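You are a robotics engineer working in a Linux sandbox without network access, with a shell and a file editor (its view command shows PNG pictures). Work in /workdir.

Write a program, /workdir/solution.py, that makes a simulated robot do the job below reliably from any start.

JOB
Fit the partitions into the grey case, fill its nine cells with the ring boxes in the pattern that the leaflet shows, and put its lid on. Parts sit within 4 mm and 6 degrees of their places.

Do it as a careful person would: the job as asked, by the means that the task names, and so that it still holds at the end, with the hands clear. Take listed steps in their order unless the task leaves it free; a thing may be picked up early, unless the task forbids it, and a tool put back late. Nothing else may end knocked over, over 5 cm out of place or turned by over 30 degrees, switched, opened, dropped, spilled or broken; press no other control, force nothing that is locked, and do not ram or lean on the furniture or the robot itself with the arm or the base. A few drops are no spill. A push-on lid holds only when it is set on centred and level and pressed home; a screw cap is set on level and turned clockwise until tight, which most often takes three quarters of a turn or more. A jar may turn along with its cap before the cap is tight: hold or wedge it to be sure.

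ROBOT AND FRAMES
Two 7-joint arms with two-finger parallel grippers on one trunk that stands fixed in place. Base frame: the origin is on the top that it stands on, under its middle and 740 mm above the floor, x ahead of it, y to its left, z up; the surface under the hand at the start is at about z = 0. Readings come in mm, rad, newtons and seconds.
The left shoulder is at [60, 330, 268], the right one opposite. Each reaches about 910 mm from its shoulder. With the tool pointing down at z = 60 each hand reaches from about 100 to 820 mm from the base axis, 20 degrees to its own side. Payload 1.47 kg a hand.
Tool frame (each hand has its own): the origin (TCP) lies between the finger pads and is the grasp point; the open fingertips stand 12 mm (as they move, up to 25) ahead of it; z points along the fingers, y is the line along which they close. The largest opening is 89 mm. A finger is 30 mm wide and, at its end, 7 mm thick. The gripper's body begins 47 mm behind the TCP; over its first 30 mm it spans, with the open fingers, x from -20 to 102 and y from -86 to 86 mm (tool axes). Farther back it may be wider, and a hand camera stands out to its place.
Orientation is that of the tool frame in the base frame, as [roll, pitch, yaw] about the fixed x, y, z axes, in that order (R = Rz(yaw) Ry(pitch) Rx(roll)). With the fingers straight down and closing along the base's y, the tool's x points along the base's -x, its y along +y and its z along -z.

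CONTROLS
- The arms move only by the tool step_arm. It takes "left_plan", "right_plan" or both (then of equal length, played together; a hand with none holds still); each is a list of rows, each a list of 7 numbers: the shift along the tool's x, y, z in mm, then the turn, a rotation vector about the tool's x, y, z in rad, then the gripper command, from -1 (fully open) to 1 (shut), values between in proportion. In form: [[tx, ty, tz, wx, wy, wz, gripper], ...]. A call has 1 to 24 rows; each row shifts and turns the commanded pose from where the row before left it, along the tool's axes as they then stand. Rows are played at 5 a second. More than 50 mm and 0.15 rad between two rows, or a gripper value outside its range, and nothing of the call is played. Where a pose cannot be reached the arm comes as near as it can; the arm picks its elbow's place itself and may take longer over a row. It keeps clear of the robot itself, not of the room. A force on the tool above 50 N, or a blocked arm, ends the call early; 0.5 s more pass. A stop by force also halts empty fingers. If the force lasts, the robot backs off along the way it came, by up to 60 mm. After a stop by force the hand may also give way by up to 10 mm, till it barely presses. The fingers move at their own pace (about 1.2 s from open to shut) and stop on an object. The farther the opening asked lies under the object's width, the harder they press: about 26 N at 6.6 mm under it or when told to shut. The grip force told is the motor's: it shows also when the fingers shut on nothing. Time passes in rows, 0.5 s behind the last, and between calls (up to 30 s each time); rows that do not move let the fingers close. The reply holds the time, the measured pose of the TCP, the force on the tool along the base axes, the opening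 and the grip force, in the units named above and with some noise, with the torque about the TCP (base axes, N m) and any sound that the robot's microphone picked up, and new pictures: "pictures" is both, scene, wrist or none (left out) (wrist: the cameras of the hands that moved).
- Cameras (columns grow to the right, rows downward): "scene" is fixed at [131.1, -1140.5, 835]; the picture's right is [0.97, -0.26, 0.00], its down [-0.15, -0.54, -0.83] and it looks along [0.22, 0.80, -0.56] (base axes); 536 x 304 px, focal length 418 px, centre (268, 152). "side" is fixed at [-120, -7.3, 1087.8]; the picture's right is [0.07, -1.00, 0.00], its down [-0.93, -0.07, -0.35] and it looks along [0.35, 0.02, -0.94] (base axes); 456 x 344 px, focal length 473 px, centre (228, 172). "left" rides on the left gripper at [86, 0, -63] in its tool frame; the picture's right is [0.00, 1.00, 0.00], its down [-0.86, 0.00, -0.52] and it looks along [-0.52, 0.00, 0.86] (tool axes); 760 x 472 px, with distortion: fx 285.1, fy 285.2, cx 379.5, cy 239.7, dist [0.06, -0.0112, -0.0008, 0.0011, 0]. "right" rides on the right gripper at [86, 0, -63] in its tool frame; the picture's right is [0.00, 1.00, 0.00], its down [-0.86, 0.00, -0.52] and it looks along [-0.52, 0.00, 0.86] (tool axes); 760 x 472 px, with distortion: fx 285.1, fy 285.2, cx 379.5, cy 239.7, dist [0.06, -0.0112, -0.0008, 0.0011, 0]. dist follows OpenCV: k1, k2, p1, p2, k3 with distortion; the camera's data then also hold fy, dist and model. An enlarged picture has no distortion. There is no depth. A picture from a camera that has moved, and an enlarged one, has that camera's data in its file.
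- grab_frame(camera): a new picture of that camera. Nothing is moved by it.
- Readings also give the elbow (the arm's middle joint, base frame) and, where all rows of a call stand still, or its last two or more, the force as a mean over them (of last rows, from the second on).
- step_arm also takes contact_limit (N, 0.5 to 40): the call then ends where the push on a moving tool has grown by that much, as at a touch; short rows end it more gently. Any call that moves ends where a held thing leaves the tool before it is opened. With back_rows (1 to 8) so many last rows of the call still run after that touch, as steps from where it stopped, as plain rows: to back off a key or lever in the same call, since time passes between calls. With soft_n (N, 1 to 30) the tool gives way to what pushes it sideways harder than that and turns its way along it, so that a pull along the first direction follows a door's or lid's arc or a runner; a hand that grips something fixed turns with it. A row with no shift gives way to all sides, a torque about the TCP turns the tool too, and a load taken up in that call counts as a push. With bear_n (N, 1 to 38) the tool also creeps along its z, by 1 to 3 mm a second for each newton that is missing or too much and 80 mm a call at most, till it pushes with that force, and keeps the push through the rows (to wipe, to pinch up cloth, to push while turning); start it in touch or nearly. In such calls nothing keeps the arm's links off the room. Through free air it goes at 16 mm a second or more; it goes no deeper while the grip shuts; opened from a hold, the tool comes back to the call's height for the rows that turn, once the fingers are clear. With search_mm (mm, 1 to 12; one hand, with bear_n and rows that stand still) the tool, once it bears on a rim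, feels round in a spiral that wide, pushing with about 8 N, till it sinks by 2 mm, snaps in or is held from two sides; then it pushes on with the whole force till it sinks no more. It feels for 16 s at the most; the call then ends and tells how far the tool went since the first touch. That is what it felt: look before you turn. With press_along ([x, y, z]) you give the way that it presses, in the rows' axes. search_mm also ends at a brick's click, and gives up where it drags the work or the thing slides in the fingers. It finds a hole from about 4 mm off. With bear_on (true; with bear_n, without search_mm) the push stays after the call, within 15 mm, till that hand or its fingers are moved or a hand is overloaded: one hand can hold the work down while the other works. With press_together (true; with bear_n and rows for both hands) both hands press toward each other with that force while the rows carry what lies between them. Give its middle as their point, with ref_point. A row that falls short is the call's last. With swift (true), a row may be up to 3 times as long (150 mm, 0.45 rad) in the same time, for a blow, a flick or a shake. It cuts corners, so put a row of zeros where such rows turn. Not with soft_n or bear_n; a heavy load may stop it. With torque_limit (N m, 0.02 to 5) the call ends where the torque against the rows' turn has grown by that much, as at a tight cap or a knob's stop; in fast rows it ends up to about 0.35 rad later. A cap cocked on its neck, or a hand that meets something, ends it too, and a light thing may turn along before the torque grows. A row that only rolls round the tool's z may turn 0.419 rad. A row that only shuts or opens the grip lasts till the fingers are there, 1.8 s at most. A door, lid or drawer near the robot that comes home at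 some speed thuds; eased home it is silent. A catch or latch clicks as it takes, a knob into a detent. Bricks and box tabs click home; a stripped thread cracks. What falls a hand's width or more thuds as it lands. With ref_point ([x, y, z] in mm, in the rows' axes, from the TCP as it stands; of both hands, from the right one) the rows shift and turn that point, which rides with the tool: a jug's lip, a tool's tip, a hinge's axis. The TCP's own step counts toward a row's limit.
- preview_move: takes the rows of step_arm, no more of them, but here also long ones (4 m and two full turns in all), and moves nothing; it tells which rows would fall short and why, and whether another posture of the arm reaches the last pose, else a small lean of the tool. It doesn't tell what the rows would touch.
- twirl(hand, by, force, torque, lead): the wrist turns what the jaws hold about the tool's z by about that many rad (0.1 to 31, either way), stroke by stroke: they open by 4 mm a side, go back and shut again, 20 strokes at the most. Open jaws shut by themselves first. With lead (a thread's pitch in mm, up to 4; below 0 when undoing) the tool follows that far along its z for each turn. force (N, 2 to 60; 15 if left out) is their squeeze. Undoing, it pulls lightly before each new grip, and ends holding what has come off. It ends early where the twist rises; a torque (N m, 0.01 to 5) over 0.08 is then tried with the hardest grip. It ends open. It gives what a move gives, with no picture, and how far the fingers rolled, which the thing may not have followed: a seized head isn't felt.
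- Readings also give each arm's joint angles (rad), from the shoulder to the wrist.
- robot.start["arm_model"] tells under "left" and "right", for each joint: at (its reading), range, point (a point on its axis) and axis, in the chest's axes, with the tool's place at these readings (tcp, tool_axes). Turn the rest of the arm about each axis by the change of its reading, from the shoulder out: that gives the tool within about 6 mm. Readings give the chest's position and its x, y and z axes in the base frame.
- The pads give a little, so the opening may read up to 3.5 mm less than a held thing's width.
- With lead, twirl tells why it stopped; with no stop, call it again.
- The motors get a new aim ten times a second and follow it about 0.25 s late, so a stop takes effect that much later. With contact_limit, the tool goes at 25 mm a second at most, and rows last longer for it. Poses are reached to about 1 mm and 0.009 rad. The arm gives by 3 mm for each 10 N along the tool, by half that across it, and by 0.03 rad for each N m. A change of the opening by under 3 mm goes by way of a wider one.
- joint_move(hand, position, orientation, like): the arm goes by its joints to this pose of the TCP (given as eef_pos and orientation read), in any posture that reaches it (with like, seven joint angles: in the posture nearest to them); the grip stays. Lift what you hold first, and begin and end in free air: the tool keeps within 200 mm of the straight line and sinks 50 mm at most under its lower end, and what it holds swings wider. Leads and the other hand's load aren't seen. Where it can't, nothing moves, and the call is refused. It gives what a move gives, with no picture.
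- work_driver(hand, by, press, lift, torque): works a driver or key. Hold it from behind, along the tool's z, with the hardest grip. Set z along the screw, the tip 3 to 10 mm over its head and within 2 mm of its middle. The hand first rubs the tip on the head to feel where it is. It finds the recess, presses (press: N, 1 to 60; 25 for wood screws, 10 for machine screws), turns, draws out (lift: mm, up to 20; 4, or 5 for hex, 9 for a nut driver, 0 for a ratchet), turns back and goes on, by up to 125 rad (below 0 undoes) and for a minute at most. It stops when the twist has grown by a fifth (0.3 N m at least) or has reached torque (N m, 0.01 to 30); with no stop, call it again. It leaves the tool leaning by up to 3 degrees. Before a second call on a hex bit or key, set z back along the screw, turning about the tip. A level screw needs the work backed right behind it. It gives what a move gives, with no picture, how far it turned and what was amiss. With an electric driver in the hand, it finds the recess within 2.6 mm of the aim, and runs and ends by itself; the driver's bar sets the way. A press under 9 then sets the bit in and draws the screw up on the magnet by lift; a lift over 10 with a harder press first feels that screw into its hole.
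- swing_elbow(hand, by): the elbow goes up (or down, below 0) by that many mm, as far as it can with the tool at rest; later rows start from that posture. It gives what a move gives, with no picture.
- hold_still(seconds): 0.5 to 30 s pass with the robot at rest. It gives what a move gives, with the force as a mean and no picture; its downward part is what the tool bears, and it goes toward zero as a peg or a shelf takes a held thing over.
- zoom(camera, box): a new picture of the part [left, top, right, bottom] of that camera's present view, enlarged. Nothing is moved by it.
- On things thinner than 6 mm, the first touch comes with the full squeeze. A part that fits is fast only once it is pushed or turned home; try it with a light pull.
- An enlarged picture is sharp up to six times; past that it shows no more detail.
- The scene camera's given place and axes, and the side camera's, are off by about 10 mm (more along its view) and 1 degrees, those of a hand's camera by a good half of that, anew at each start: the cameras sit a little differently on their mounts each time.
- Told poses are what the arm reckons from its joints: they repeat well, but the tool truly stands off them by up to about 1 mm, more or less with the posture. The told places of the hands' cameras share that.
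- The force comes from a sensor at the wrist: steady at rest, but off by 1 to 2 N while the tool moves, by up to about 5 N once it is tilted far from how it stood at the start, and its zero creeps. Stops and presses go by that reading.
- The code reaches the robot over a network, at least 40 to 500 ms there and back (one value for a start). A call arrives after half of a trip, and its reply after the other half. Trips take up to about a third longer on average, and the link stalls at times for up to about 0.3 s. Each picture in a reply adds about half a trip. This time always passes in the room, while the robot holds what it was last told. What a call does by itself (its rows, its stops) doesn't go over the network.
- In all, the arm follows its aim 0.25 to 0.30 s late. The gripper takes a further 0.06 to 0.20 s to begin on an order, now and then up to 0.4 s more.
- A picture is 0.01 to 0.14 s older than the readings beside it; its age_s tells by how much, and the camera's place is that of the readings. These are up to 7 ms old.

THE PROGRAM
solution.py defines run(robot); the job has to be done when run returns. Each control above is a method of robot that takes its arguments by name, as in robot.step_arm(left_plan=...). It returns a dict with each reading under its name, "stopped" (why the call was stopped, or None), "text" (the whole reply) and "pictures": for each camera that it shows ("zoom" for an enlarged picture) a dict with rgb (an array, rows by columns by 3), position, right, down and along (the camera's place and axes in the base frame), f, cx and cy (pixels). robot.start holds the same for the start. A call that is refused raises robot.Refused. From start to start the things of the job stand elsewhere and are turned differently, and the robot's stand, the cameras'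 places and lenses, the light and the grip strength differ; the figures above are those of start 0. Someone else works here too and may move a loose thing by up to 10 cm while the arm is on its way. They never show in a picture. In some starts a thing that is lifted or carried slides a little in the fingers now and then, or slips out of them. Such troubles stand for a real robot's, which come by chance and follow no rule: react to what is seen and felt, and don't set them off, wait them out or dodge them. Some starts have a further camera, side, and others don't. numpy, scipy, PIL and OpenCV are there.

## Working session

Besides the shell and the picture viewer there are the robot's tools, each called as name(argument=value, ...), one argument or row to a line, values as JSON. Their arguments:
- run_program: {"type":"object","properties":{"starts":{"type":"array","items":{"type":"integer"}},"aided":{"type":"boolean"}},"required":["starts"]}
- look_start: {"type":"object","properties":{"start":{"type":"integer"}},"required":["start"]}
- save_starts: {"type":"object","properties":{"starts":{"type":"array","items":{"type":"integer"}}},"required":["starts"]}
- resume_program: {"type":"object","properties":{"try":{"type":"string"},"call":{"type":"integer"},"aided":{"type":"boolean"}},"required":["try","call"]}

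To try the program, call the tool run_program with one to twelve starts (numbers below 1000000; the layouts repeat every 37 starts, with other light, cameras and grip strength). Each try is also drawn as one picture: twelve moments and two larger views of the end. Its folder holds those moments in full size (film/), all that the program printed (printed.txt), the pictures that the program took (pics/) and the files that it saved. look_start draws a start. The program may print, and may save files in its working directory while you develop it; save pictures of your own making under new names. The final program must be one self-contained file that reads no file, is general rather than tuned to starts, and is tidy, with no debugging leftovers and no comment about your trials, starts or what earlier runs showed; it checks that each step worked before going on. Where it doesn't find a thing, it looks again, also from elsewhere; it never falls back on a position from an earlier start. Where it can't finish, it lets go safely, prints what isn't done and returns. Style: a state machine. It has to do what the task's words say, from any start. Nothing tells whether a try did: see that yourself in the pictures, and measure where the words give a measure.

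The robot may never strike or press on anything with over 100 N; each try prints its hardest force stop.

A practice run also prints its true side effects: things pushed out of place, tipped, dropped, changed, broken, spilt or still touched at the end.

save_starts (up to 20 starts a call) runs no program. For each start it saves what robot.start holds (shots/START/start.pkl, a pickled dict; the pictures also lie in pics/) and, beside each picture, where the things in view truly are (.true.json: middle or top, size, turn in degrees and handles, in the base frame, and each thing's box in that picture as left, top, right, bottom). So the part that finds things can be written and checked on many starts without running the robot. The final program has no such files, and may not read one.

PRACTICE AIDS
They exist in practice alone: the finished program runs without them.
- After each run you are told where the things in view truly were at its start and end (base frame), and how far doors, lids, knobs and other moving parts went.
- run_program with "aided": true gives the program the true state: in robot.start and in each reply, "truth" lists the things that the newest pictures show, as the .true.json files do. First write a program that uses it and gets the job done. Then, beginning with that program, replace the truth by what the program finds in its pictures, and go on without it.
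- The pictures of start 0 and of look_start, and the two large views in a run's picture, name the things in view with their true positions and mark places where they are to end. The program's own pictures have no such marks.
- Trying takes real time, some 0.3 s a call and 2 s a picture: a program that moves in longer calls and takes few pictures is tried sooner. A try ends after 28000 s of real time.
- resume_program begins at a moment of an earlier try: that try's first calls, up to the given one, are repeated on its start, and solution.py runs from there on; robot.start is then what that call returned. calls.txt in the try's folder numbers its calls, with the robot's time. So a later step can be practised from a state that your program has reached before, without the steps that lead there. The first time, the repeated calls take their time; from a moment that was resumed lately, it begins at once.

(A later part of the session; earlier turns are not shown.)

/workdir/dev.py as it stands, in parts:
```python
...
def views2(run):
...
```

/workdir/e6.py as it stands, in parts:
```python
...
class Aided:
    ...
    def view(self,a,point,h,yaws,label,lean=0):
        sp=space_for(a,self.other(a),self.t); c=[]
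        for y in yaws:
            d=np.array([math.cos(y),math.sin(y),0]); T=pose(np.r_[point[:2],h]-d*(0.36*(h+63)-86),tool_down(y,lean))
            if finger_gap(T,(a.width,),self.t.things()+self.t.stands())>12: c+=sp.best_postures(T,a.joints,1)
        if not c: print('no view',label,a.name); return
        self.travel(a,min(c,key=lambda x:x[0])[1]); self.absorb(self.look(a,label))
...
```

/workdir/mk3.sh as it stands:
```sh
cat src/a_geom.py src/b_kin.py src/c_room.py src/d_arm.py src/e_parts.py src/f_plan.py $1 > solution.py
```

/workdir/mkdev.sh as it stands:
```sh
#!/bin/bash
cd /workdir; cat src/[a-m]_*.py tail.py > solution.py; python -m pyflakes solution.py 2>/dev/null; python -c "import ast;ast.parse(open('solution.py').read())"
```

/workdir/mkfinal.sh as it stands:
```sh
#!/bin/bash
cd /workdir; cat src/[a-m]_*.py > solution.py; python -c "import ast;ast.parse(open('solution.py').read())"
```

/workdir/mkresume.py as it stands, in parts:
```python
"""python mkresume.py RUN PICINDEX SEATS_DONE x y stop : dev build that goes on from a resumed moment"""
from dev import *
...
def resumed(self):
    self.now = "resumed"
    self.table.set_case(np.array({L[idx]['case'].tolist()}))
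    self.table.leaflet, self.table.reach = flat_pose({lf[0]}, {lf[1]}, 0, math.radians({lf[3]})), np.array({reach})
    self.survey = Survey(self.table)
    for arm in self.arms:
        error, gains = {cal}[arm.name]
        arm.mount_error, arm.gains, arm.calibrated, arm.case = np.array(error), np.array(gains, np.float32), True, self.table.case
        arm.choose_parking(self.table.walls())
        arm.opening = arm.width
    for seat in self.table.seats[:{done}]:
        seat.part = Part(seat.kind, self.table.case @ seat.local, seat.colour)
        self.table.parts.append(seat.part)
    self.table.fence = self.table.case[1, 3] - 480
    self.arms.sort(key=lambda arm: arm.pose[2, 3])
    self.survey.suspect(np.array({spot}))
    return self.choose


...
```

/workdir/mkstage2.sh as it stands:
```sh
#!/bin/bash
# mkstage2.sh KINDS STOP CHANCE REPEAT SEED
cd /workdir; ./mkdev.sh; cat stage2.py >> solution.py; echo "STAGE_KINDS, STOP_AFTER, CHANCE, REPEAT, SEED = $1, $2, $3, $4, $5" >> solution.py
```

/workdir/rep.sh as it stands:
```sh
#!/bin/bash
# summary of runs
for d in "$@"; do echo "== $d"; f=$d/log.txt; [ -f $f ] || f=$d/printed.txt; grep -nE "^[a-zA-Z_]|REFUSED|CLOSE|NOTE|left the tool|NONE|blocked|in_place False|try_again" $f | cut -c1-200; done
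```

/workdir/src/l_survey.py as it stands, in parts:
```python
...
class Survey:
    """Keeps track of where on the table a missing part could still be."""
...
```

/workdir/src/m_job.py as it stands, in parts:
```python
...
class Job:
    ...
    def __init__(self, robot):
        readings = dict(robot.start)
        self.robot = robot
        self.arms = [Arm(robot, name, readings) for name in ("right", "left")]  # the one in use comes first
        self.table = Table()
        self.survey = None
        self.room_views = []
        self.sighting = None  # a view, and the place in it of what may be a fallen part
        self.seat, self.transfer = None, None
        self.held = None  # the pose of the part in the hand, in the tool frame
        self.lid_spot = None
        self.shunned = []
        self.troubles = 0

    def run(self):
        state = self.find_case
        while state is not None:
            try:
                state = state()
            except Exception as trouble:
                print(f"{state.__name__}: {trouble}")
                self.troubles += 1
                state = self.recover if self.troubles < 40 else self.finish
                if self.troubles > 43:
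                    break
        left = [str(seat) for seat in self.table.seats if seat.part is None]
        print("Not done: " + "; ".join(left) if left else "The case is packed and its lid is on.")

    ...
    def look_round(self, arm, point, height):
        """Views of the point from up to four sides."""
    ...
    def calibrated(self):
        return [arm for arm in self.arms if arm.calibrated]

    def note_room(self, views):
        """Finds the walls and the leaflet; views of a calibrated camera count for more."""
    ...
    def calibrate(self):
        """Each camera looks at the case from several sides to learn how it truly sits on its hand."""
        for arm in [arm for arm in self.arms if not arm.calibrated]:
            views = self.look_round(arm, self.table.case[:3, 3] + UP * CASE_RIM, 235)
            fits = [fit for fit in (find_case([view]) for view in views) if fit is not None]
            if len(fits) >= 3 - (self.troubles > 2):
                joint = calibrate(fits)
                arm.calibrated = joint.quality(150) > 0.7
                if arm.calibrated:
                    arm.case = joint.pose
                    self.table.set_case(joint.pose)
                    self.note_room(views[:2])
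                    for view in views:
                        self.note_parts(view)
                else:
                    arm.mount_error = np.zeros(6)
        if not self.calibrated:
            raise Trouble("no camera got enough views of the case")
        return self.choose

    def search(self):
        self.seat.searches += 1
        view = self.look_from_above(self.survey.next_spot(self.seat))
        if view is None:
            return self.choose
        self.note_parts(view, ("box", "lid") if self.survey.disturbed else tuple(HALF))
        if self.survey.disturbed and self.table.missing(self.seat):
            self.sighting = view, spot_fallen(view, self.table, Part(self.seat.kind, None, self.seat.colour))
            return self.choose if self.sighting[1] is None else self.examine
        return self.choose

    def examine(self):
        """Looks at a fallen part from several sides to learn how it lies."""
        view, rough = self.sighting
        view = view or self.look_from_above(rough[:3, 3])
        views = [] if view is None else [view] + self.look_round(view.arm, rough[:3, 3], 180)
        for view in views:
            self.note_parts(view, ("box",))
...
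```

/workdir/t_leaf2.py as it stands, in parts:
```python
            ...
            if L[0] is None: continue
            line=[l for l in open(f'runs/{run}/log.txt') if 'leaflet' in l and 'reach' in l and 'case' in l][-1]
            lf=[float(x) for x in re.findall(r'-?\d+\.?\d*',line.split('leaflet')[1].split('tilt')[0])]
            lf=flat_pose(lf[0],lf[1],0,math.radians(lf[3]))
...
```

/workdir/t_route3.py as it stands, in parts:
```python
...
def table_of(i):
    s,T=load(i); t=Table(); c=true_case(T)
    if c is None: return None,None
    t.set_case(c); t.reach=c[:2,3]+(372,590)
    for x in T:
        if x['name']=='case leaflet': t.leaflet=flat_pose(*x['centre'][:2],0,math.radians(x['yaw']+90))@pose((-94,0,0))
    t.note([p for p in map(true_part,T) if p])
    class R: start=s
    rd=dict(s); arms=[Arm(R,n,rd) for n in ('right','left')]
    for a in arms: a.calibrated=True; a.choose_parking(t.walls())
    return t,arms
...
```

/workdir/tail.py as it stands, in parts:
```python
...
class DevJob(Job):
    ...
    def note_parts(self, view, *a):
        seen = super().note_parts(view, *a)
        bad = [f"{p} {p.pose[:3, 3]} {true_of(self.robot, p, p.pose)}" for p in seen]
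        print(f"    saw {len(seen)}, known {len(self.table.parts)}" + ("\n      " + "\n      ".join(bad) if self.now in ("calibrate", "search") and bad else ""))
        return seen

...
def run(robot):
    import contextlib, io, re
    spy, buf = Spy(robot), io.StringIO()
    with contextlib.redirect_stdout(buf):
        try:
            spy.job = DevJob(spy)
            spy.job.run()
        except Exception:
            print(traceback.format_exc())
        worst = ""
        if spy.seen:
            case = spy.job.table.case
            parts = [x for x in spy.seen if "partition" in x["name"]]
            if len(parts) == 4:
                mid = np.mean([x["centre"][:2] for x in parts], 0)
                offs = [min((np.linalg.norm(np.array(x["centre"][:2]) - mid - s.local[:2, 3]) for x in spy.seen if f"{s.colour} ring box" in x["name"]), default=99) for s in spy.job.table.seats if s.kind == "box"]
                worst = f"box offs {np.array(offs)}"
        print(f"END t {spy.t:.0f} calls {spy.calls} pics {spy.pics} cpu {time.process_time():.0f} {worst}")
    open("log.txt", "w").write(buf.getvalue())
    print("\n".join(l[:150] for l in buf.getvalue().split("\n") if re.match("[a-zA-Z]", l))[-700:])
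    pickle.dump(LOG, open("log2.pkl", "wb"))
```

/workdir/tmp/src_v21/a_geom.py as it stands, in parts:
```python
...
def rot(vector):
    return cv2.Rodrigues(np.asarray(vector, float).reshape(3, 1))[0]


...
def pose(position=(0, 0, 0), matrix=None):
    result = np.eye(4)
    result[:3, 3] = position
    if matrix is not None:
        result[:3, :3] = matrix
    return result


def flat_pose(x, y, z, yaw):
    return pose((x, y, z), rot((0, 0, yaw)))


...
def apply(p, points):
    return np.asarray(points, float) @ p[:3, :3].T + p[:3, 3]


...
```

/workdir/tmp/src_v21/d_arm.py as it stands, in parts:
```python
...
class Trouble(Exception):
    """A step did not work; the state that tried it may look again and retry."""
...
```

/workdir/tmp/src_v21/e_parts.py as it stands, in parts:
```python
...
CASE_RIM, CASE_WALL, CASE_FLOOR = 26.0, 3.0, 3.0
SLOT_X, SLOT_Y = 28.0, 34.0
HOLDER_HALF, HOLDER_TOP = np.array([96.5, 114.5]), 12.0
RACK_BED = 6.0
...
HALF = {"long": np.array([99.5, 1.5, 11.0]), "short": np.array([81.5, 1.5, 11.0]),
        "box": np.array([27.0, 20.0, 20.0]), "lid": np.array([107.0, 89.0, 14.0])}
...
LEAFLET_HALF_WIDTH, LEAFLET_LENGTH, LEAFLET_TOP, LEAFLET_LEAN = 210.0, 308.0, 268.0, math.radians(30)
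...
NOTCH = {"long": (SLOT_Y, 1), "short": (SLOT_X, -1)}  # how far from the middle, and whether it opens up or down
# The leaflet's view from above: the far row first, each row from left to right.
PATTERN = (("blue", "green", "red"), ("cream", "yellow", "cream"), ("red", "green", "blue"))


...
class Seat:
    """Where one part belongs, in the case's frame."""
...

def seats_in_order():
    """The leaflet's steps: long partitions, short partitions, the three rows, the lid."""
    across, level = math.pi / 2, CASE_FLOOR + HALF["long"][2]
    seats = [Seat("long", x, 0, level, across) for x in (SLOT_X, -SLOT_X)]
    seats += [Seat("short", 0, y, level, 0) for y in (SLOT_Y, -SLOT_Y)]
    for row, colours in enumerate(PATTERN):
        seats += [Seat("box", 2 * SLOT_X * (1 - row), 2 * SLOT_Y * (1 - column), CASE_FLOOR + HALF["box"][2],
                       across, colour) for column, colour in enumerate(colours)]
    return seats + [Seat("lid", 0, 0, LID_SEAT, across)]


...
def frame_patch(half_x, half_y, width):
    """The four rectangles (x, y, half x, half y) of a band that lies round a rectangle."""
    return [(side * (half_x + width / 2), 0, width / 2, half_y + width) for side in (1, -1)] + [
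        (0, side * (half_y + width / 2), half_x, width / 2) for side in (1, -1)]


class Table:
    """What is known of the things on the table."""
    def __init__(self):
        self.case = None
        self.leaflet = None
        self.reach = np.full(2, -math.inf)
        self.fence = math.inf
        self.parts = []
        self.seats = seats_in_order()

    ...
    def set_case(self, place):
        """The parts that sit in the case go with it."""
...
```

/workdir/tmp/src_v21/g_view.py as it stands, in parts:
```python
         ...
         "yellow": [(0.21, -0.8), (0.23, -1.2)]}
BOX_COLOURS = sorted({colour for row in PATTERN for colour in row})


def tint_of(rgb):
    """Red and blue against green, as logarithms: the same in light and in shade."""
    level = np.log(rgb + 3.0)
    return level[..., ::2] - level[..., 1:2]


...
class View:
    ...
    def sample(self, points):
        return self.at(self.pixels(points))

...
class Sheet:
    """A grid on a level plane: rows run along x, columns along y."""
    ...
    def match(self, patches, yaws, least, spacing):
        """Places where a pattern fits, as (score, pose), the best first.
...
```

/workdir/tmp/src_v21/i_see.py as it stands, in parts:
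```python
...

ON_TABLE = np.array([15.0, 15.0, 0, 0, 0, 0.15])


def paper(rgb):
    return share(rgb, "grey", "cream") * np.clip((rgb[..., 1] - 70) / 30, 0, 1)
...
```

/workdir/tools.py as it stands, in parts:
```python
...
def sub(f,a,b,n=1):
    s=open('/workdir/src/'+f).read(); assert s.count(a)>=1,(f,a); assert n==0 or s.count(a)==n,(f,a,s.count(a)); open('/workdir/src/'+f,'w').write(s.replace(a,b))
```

View /workdir/tmp/h.png

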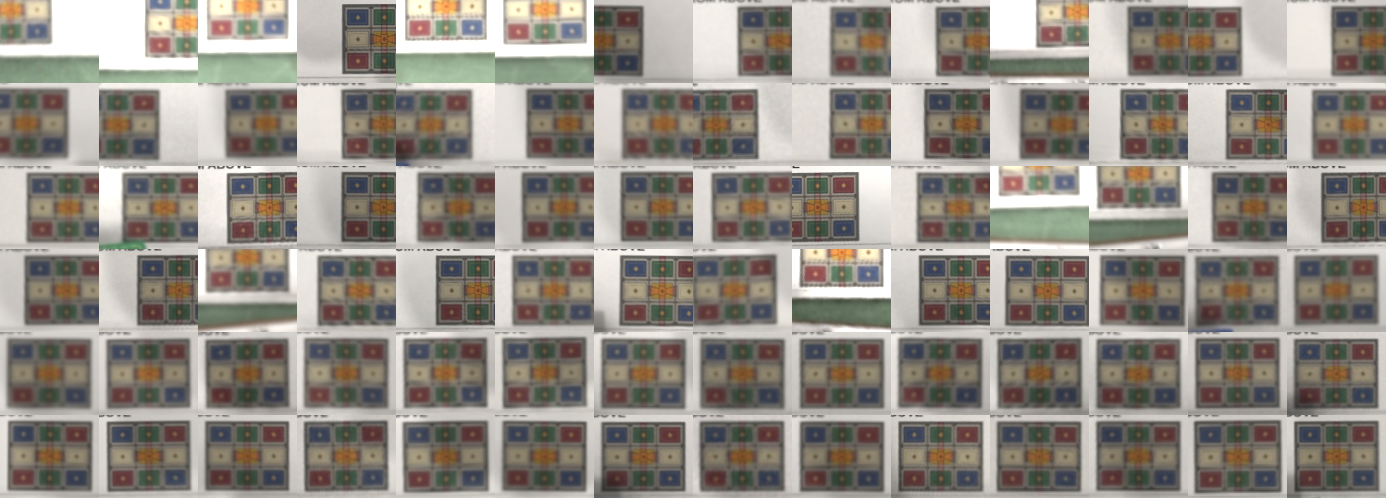

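```bash
cd /workdir && python - <<'E'
from tools import *
sub('e_parts.py','''# The leaflet's view from above: the far row first, each row from left to right.
PATTERN = (("blue", "green", "red"), ("cream", "yellow", "cream"), ("red", "green", "blue"))
''','')
sub('e_parts.py','def seats_in_order():','def seats_in_order(pattern):')
sub('e_parts.py','''    for row, colours in enumerate(PATTERN):
        seats += [Seat("box", 2 * SLOT_X * (1 - row), 2 * SLOT_Y * (1 - column), CASE_FLOOR + HALF["box"][2],
                       across, colour) for column, colour in enumerate(colours)]
''','''    for (row, column), colour in zip(CELLS, pattern):
        seats.append(Seat("box", 2 * SLOT_X * row, 2 * SLOT_Y * column, CASE_FLOOR + HALF["box"][2], across, colour))
''')
sub('e_parts.py','''HOLDER_HALF, HOLDER_TOP =''','''CELLS = list(itertools.product((1, 0, -1), repeat=2))  # the far row first, each row from left to right
HOLDER_HALF, HOLDER_TOP =''')
sub('e_parts.py','self.seats = seats_in_order()','self.seats = []')
sub('g_view.py','''BOX_COLOURS = sorted({colour for row in PATTERN for colour in row})
''','''# The tints in which the leaflet prints the boxes.
INKS = {"blue": (-0.11, 0.22), "cream": (0.07, -0.18), "green": (-0.24, -0.21), "red": (0.47, 0.0), "yellow": (0.34, -0.6)}
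BOX_COLOURS = tuple(INKS)
''')
sub('i_see.py','''ON_TABLE = np.array([15.0, 15.0, 0, 0, 0, 0.15])
''','''ON_TABLE = np.array([15.0, 15.0, 0, 0, 0, 0.15])
# The leaflet's figure of the packed case from above, measured up the page and to the left from the middle of its foot.
FIGURE_MIDDLE, FIGURE_HALF, FIGURE_PITCH = (48.0, -102.0, 0.0), np.array([34.0, 41.5]), (21.0, 26.0)
''')
open('src/i_see.py','a').write('''

def read_pattern(view, leaflet):
    """The colours of the cells in the leaflet's figure; None unless all of them are in plain view."""
    sheet, page = Sheet(FIGURE_MIDDLE, 80, 1.5), leaflet @ pose(matrix=rot((0, LEAFLET_LEAN - math.pi / 2, 0)))
    level = np.log(view.sample(apply(page, sheet.points))[0][..., 1] + 3)
    patches = [(level, 1.0, frame_patch(*(FIGURE_HALF + 2), 4)), (level, -1.0, frame_patch(*(FIGURE_HALF - 3), 3))]
    beside_ribbon = [(x, y) for x in (-4, 0, 4) for y in (-7, -5, 5, 7)]
    spots = np.array([[(*(np.multiply(cell, FIGURE_PITCH) + spot), 0) for spot in beside_ribbon] for cell in CELLS])
    for _, figure in sheet.match(patches, [0], 0.45, 60):
        colours, clear = view.sample(apply(page @ figure, spots))
        unlike = np.linalg.norm(tint_of(colours.mean(1))[:, None] - list(INKS.values()), axis=2)
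        if clear.all() and unlike.min(1).max() < 0.15:
            return tuple(BOX_COLOURS[ink] for ink in unlike.argmin(1))
    return None
''')
E
grep -n "BOX_COLOURS\|PATTERN" src/*.py tail.py stage*.py
cat > t_leaf4.py <<'E'
from dev import *
import re,collections
TRUE=("blue","green","red","cream","yellow","cream","red","green","blue")
runs=[f.split('/')[1] for f in sorted(glob.glob('runs/*/log.txt')) if os.path.exists(f.replace('log.txt','log2.pkl'))]
seen=set(); H=collections.Counter(); TT=[]; t=0;n=0
for run in runs[::-1]:
    st=run.split('start')[1]
    L=views2(run)
    if st in seen or not L or L[0] is None or L[0]['state']=='search': continue
    line=[l for l in open(f'runs/{run}/log.txt') if 'leaflet' in l and 'reach' in l and 'case' in l][-1]
    lf=[float(x) for x in re.findall(r'-?\d+\.?\d*',line.split('leaflet')[1].split('tilt')[0])]
    lf=flat_pose(lf[0],lf[1],0,math.radians(lf[3])); seen.add(st)
    V=[r['view']() for r in L if r['state']=='calibrate']
    plain=dev_tint=tint_of
    t0=time.time(); R=[read_pattern(v,lf) for v in V]; t+=time.time()-t0; n+=len(V)
    good=sum(r==TRUE for r in R); wrong=[r for r in R if r and r!=TRUE]; H[good]+=1
    if wrong or good<5: print(run,good,len(R),wrong)
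print(sorted(H.items()),t/n)
E
timeout 560 python t_leaf4.py
```

```text
src/g_view.py:13:BOX_COLOURS = tuple(INKS)
src/i_see.py:98:            return tuple(BOX_COLOURS[ink] for ink in unlike.argmin(1))
src/j_boxes.py:39:    return max(BOX_COLOURS, key=lambda colour: share(middle, colour, *["grey"] * (colour == "cream")))
[(5, 5), (6, 7), (7, 20), (8, 17)] 0.03591452745290903
```

```bash
cd /workdir && python - <<'E'
from tools import *
sub('m_job.py','''        self.room_views = []
''','''        self.room_views, self.leaflet_views = [], []
''')
sub('m_job.py','''                    self.note_room(views[:2])
''','''                    self.note_room(views[:2])
                    self.leaflet_views += views
''')
sub('m_job.py','''            raise Trouble("no camera got enough views of the case")
        return self.choose
''','''            raise Trouble("no camera got enough views of the case")
        return self.read_leaflet

    def read_leaflet(self):
        """The leaflet stands behind the case. Its pattern counts as read when most views agree on it, two at least."""
        leaflet = self.table.leaflet
        patterns = [] if leaflet is None else list(filter(None, (read_pattern(view, leaflet) for view in self.leaflet_views)))
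        pattern = max(patterns, key=patterns.count, default=None)
        if patterns.count(pattern) >= max(2, 0.7 * len(patterns)):
            self.table.seats = seats_in_order(pattern)
            return self.choose
        if self.troubles > 8:
            print("The leaflet could not be read.")
            return self.finish
        arm = self.calibrated[self.troubles % len(self.calibrated)]
        views = self.look_round(arm, apply(self.table.case, (60, 0, 0)), 200 + 20 * self.troubles)
        self.note_room(views)
        self.leaflet_views += views
        raise Trouble("more views of the leaflet were needed")
''')
sub('m_job.py','''        if not self.calibrated:
            return self.calibrate if self.survey else self.find_case
''','''        if not self.table.seats:
            return self.read_leaflet if self.calibrated else self.calibrate if self.survey else self.find_case
''')
sub('m_job.py','''        left = [str(seat) for seat in self.table.seats if seat.part is None]
''','''        left = [str(seat) for seat in self.table.seats if seat.part is None] if self.table.seats else ["the whole job"]
''')
E
cat > t_leaf5.py <<'E'
from dev import *
import re,dev
runs=[f.split('/')[1] for f in sorted(glob.glob('runs/*/log.txt')) if os.path.exists(f.replace('log.txt','log2.pkl'))]
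seen=set(); TT=[]; plain=dev.tint_of
def spy(x):
    t=plain(x)
    if t.shape==(9,2): TT.append(t)
    return t
dev.tint_of=spy; OK=[]
for run in runs[::-1]:
    st=run.split('start')[1]
    L=views2(run)
    if st in seen or not L or L[0] is None or L[0]['state']=='search': continue
    line=[l for l in open(f'runs/{run}/log.txt') if 'leaflet' in l and 'reach' in l and 'case' in l][-1]
    lf=[float(x) for x in re.findall(r'-?\d+\.?\d*',line.split('leaflet')[1].split('tilt')[0])]
    lf=flat_pose(lf[0],lf[1],0,math.radians(lf[3])); seen.add(st)
    for r in L:
        if r['state']=='calibrate' and read_pattern(r['view'](),lf): OK.append(TT[-1])
T=np.array(OK)
for i in range(9): print(np.median(T[:,i],0),np.percentile(T[:,i],[0,2,98,100],axis=0).T.ravel())
E
timeout 560 python t_leaf5.py
```

```text
[-0.12  0.25] [-0.15 -0.14 -0.09 -0.08  0.19  0.21  0.28  0.31]
[-0.27 -0.21] [-0.32 -0.31 -0.21 -0.19 -0.23 -0.22 -0.19 -0.18]
[0.5  0.02] [ 0.43  0.45  0.54  0.58 -0.01 -0.01  0.04  0.05]
[ 0.07 -0.18] [ 0.06  0.06  0.08  0.08 -0.19 -0.19 -0.17 -0.16]
[ 0.33 -0.62] [ 0.3   0.31  0.34  0.36 -0.71 -0.68 -0.56 -0.54]
[ 0.07 -0.18] [ 0.06  0.06  0.08  0.08 -0.19 -0.19 -0.17 -0.16]
[0.49 0.02] [ 0.39  0.42  0.53  0.58 -0.02 -0.01  0.04  0.04]
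[-0.25 -0.2 ] [-0.32 -0.3  -0.2  -0.18 -0.23 -0.22 -0.18 -0.18]
[-0.11  0.23] [-0.15 -0.13 -0.08 -0.07  0.18  0.2   0.27  0.29]
```

```bash
cd /workdir && python - <<'E'
from tools import *
sub('g_view.py','INKS = {"blue": (-0.11, 0.22), "cream": (0.07, -0.18), "green": (-0.24, -0.21), "red": (0.47, 0.0), "yellow": (0.34, -0.6)}',
'INKS = {"blue": (-0.11, 0.24), "cream": (0.07, -0.18), "green": (-0.25, -0.2), "red": (0.49, 0.02), "yellow": (0.33, -0.62)}')
s=open('mkresume.py').read()
s=s.replace('''    self.survey = Survey(self.table)
''','''    self.survey = Survey(self.table)
    self.table.seats = seats_in_order(("blue","green","red","cream","yellow","cream","red","green","blue"))
''')
open('mkresume.py','w').write(s)
s=open('dev.py').read()
s+='''
PATTERN=("blue","green","red","cream","yellow","cream","red","green","blue")
'''
open('dev.py','w').write(s)
s=open('t_route3.py').read().replace('t.set_case(c);','t.set_case(c); t.seats=seats_in_order(PATTERN);'); open('t_route3.py','w').write(s)
s=open('t_lean.py').read().replace("t=Table();","t=Table(); t.seats=seats_in_order(PATTERN);"); open('t_lean.py','w').write(s)
E
grep -n "pic 1[5-9]\|pic 2[0-9]\|^[a-z]" runs/044_start20/log.txt | head -20; grep -n "pic 2[0-9]\|^[a-z]" runs/044_start12/log.txt | head; python mkresume.py 044_start20 22 1 290 268 4
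```

```text
60:staged_carry: staged
90:    pic 15 call 52 tool [343.6 410.2  67.6]
99:    pic 16 call 59 tool [284.3 411.4  95.9]
105:    pic 17 call 63 tool [179.1 114.2 113.6]
111:staged_carry: staged
115:    pic 18 call 73 tool [299.7 278.8 240.7]
121:    pic 19 call 75 tool [287.  192.  204.8]
122:    pic 20 call 77 tool [287.2 362.2 205.3]
123:    pic 21 call 79 tool [295.  277.1 180. ]
124:    pic 22 call 81 tool [296.6 277.2 180.5]
135:    pic 23 call 83 tool [189.7 118.9 240.5]
144:search: no way was found for the left arm
148:    pic 24 call 95 tool [-14.3 763.7 239.9]
158:    pic 25 call 100 tool [530.4 822.4 221.1]
162:    pic 26 call 105 tool [595.9  22.3 239.5]
166:    pic 27 call 110 tool [-37.7 256.2 268.1]
171:    pic 28 call 114 tool [229.3 752.3 240.2]
181:    pic 29 call 117 tool [285.1 -96.  239.8]
203:search: no way was found for the left arm
70:staged_carry: staged
107:staged_carry: staged
128:    pic 20 call 68 tool [ 227.  -342.7  115.7]
135:    pic 21 call 74 tool [335.2 -89.4  68.4]
144:    pic 22 call 81 tool [394.5 -89.3  97.8]
150:    pic 23 call 86 tool [ 328.3 -358.1  113.8]
156:staged_carry: staged
160:    pic 24 call 96 tool [ 320.8 -365.6  240.8]
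166:    pic 25 call 98 tool [ 392.  -318.2  206.1]
167:    pic 26 call 100 tool [ 392.2 -154.5  205.8]
```

resume_program(
  try="044_start20",
  call=81,
  aided=true,
)

```text
start 20: the program ran to its end; ended at 386 s after 116 calls; force stops 0; side effects: none; picture: runs/048_start20/film.png
truly, at the start (base frame, mm): long partition middle [179.0, 135.0, 17.0], turned -90.0 degrees; short partition middle [247.0, 135.0, 17.0], turned -90.0 degrees; long partition middle [213.0, 135.0, 17.0], turned -90.0 degrees; short partition middle [281.0, 135.0, 17.0], turned -90.0 degrees; red ring box middle [17.0, 454.0, 20.0], turned -81.0 degrees; green ring box middle [430.0, 774.0, 20.0], turned -115.0 degrees; blue ring box middle [218.0, 570.0, 20.0], turned 73.0 degrees; cream ring box middle [399.0, 693.0, 20.0], turned -61.0 degrees; yellow ring box middle [367.0, 600.0, 20.0], turned -72.0 degrees; cream ring box middle [148.0, 792.0, 20.0], turned 178.0 degrees; blue ring box middle [111.0, 466.0, 20.0], turned -121.0 degrees; green ring box middle [210.0, 691.0, 20.0], turned -165.0 degrees; red ring box middle [18.0, 602.0, 20.0], turned 38.0 degrees; window lid middle [455.0, 69.0, 24.0], turned -153.0 degrees; keeper disc middle [395.0, -115.0, 8.0], turned -90.0 degrees; small tape reel middle [440.0, -205.0, 10.0], turned -90.0 degrees
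truly, at the end (base frame, mm): long partition middle [288.0, 391.0, 14.0], turned -90.0 degrees; short partition middle [316.0, 425.0, 14.0], turned 0.0 degrees; long partition middle [344.0, 391.0, 14.0], turned -90.0 degrees; short partition middle [316.0, 357.0, 14.0], turned 0.0 degrees; red ring box middle [17.0, 454.0, 20.0], turned -81.0 degrees; green ring box middle [430.0, 774.0, 20.0], turned -115.0 degrees; blue ring box middle [218.0, 570.0, 20.0], turned 73.0 degrees; cream ring box middle [399.0, 693.0, 20.0], turned -61.0 degrees; yellow ring box middle [367.0, 600.0, 20.0], turned -72.0 degrees; cream ring box middle [148.0, 792.0, 20.0], turned 178.0 degrees; blue ring box middle [111.0, 466.0, 20.0], turned -121.0 degrees; green ring box middle [210.0, 691.0, 20.0], turned -165.0 degrees; red ring box middle [18.0, 602.0, 20.0], turned 38.0 degrees; window lid middle [455.0, 69.0, 24.0], turned -153.0 degrees; trade case middle [315.0, 391.0, 13.0], turned -90.0 degrees; case leaflet middle [573.0, 488.0, 133.0], turned -89.0 degrees
Not done: blue ring box at (56, 68) in the case; green ring box at (56, 0) in the case; red ring box at (56, -68) in the case; cream ring box at (0, 6
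END t 386 calls 114 pics 29 cpu 36
```

```bash
cd /workdir && grep -n "onward\|hand_over\|pinch_up" runs/048_start20/log.txt | cut -c1-200; python mkresume.py 044_start12 28 2 369 -251 4; grep -n "pic 28" runs/044_start12/log.txt
```

```text
21:       onward left meeting [330.   0. 290.] yaw 139.9 tilt 0.0 grasp [-20.    0.   21.7] tilt 0
22:[181s #10] pinch_up
26:[216s #20] hand_over
169:    pic 28 call 104 tool [ 369.2 -239.6  180.9]
```

resume_program(
  try="044_start12",
  call=104,
  aided=true,
)

```text
start 12: the program ran to its end; ended at 394 s after 66 calls; force stops 0; side effects: none; picture: runs/049_start12/film.png
truly, at the start (base frame, mm): long partition middle [229.0, -365.0, 17.0], turned -90.0 degrees; short partition middle [297.0, -365.0, 17.0], turned -90.0 degrees; long partition middle [263.0, -365.0, 17.0], turned -90.0 degrees; short partition middle [330.0, -357.0, 17.0], turned -90.0 degrees; red ring box middle [224.0, 170.0, 20.0], turned 179.0 degrees; green ring box middle [440.0, 251.0, 20.0], turned -159.0 degrees; blue ring box middle [265.0, 52.0, 20.0], turned -164.0 degrees; cream ring box middle [356.0, 181.0, 20.0], turned -145.0 degrees; yellow ring box middle [345.0, 95.0, 20.0], turned 8.0 degrees; cream ring box middle [121.0, 243.0, 20.0], turned -179.0 degrees; blue ring box middle [122.0, -44.0, 20.0], turned -61.0 degrees; green ring box middle [206.0, -146.0, 20.0], turned -134.0 degrees; red ring box middle [399.0, 326.0, 20.0], turned 81.0 degrees; window lid middle [530.0, -424.0, 24.0], turned -63.0 degrees; case leaflet middle [588.0, -36.0, 133.0], turned -84.0 degrees; trade case middle [365.0, -110.0, 13.0], turned -90.0 degrees
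truly, at the end (base frame, mm): long partition middle [336.0, -111.0, 14.0], turned -90.0 degrees; short partition middle [364.0, -145.0, 14.0], turned 0.0 degrees; long partition middle [392.0, -111.0, 14.0], turned -90.0 degrees; short partition middle [364.0, -77.0, 14.0], turned 0.0 degrees; red ring box middle [224.0, 170.0, 20.0], turned 179.0 degrees; green ring box middle [440.0, 251.0, 20.0], turned -159.0 degrees; blue ring box middle [265.0, 52.0, 20.0], turned -164.0 degrees; cream ring box middle [356.0, 181.0, 20.0], turned -145.0 degrees; yellow ring box middle [345.0, 95.0, 20.0], turned 8.0 degrees; cream ring box middle [121.0, 243.0, 20.0], turned -179.0 degrees; blue ring box middle [122.0, -44.0, 20.0], turned -61.0 degrees; green ring box middle [206.0, -146.0, 20.0], turned -134.0 degrees; red ring box middle [399.0, 326.0, 20.0], turned 81.0 degrees; window lid middle [530.0, -424.0, 24.0], turned -63.0 degrees; trade case middle [364.0, -111.0, 13.0], turned -90.0 degrees; case leaflet middle [588.0, -36.0, 133.0], turned -84.0 degrees
Not done: blue ring box at (56, 68) in the case; green ring box at (56, 0) in the case; red ring box at (56, -68) in the case; cream ring box at (0, 6
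END t 394 calls 64 pics 16 cpu 17
```

```bash
cd /workdir && ./mkfinal.sh && cp -r src tmp/src_v22 && ./rep.sh runs/048_start20 runs/049_start12 && grep -n "onward\|hand_over\|pinch_up" runs/049_start12/log.txt | cut -c1-200; cat stage2.py
```

```text
== runs/048_start20
27:    #22 CLOSE joint_move left wall 250 leaflet 484 deviation 22 q [ 0.93 -0.04 -0.05  1.47  0.    1.71  0.18] from [ 1.43 -0.08 -1.45  1.25  0.02  1.9  -1.61] like [ 0.61 -0.04  0.26  1.47  0.01  1
157:Not done: blue ring box at (56, 68) in the case; green ring box at (56, 0) in the case; red ring box at (56, -68) in the case; cream ring box at (0, 68) in the case; yellow ring box at (0, 0) in t
158:END t 386 calls 114 pics 29 cpu 36 
== runs/049_start12
86:Not done: blue ring box at (56, 68) in the case; green ring box at (56, 0) in the case; red ring box at (56, -68) in the case; cream ring box at (0, 68) in the case; yellow ring box at (0, 0) in th
87:END t 394 calls 64 pics 16 cpu 17 
42:       onward right meeting [330.   0. 170.] yaw 139.9 tilt 0.0 grasp [-3.   0.  21.7] tilt 0
43:[299s #20] pinch_up
47:[329s #29] hand_over


# ---- practice scenes: let parts fall straight out of the fingers, after the lift or on the way
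def staged_carry(self, plain=DevJob.carry):
    arm, part = self.arm, self.transfer.part
    if not hasattr(self, "dice"):
        self.dice, self.staged = np.random.default_rng(int(self.robot.start["pictures"]["left"]["rgb"].sum()) + SEED), []
    d = self.dice
    if part.kind not in STAGE_KINDS or self.staged.count(self.seat) >= REPEAT or self.transfer.onward or self.transfer.aside or d.random() > CHANCE:
        return plain(self)
    self.staged.append(self.seat)
    fraction = 0 if d.random() < 0.35 else d.uniform(0.05, 1)
    if fraction:
        space = space_for(arm, self.arms[1], self.table, without=part)
        way = [arm.joints] + (space.route(arm.joints, self.transfer.over_goal, 0) or [])
        at = fraction * (len(way) - 1)
        if len(way) > 1:
            i = min(int(at), len(way) - 2)
            self.travel(arm, way[i] + (at - i) * (way[i + 1] - way[i]))
    else:
        arm.glide(shifted(arm.aim, d.normal(0, 1.5, 3)), step=10)
    arm.grip(self.transfer.grasp.width + 8)
    self.robot.hold_still(seconds=1.0)
    arm.glide(raised(arm.aim, 10))
    arm.grip(0)
    print("    STAGED fall of", part, fraction, arm.pose[:3, 3])
    raise Trouble("staged")


DevJob.carry = staged_carry
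```

```bash
cd /workdir && ./mkstage2.sh '("long","short")' 5 0.7 1 7 && cat >> solution.py <<'E'

def staged_plan(self, parts, goal, plain=DevJob.plan):
    if parts and self.seat.tries == 0 and self.table.seats.index(self.seat) in (int(self.table.case[1, 3] // 50) % 4, 4):
        print("    STAGED no plan")
        return None
    return plain(self, parts, goal)


DevJob.plan = staged_plan
E
```

```text
(no output)
```

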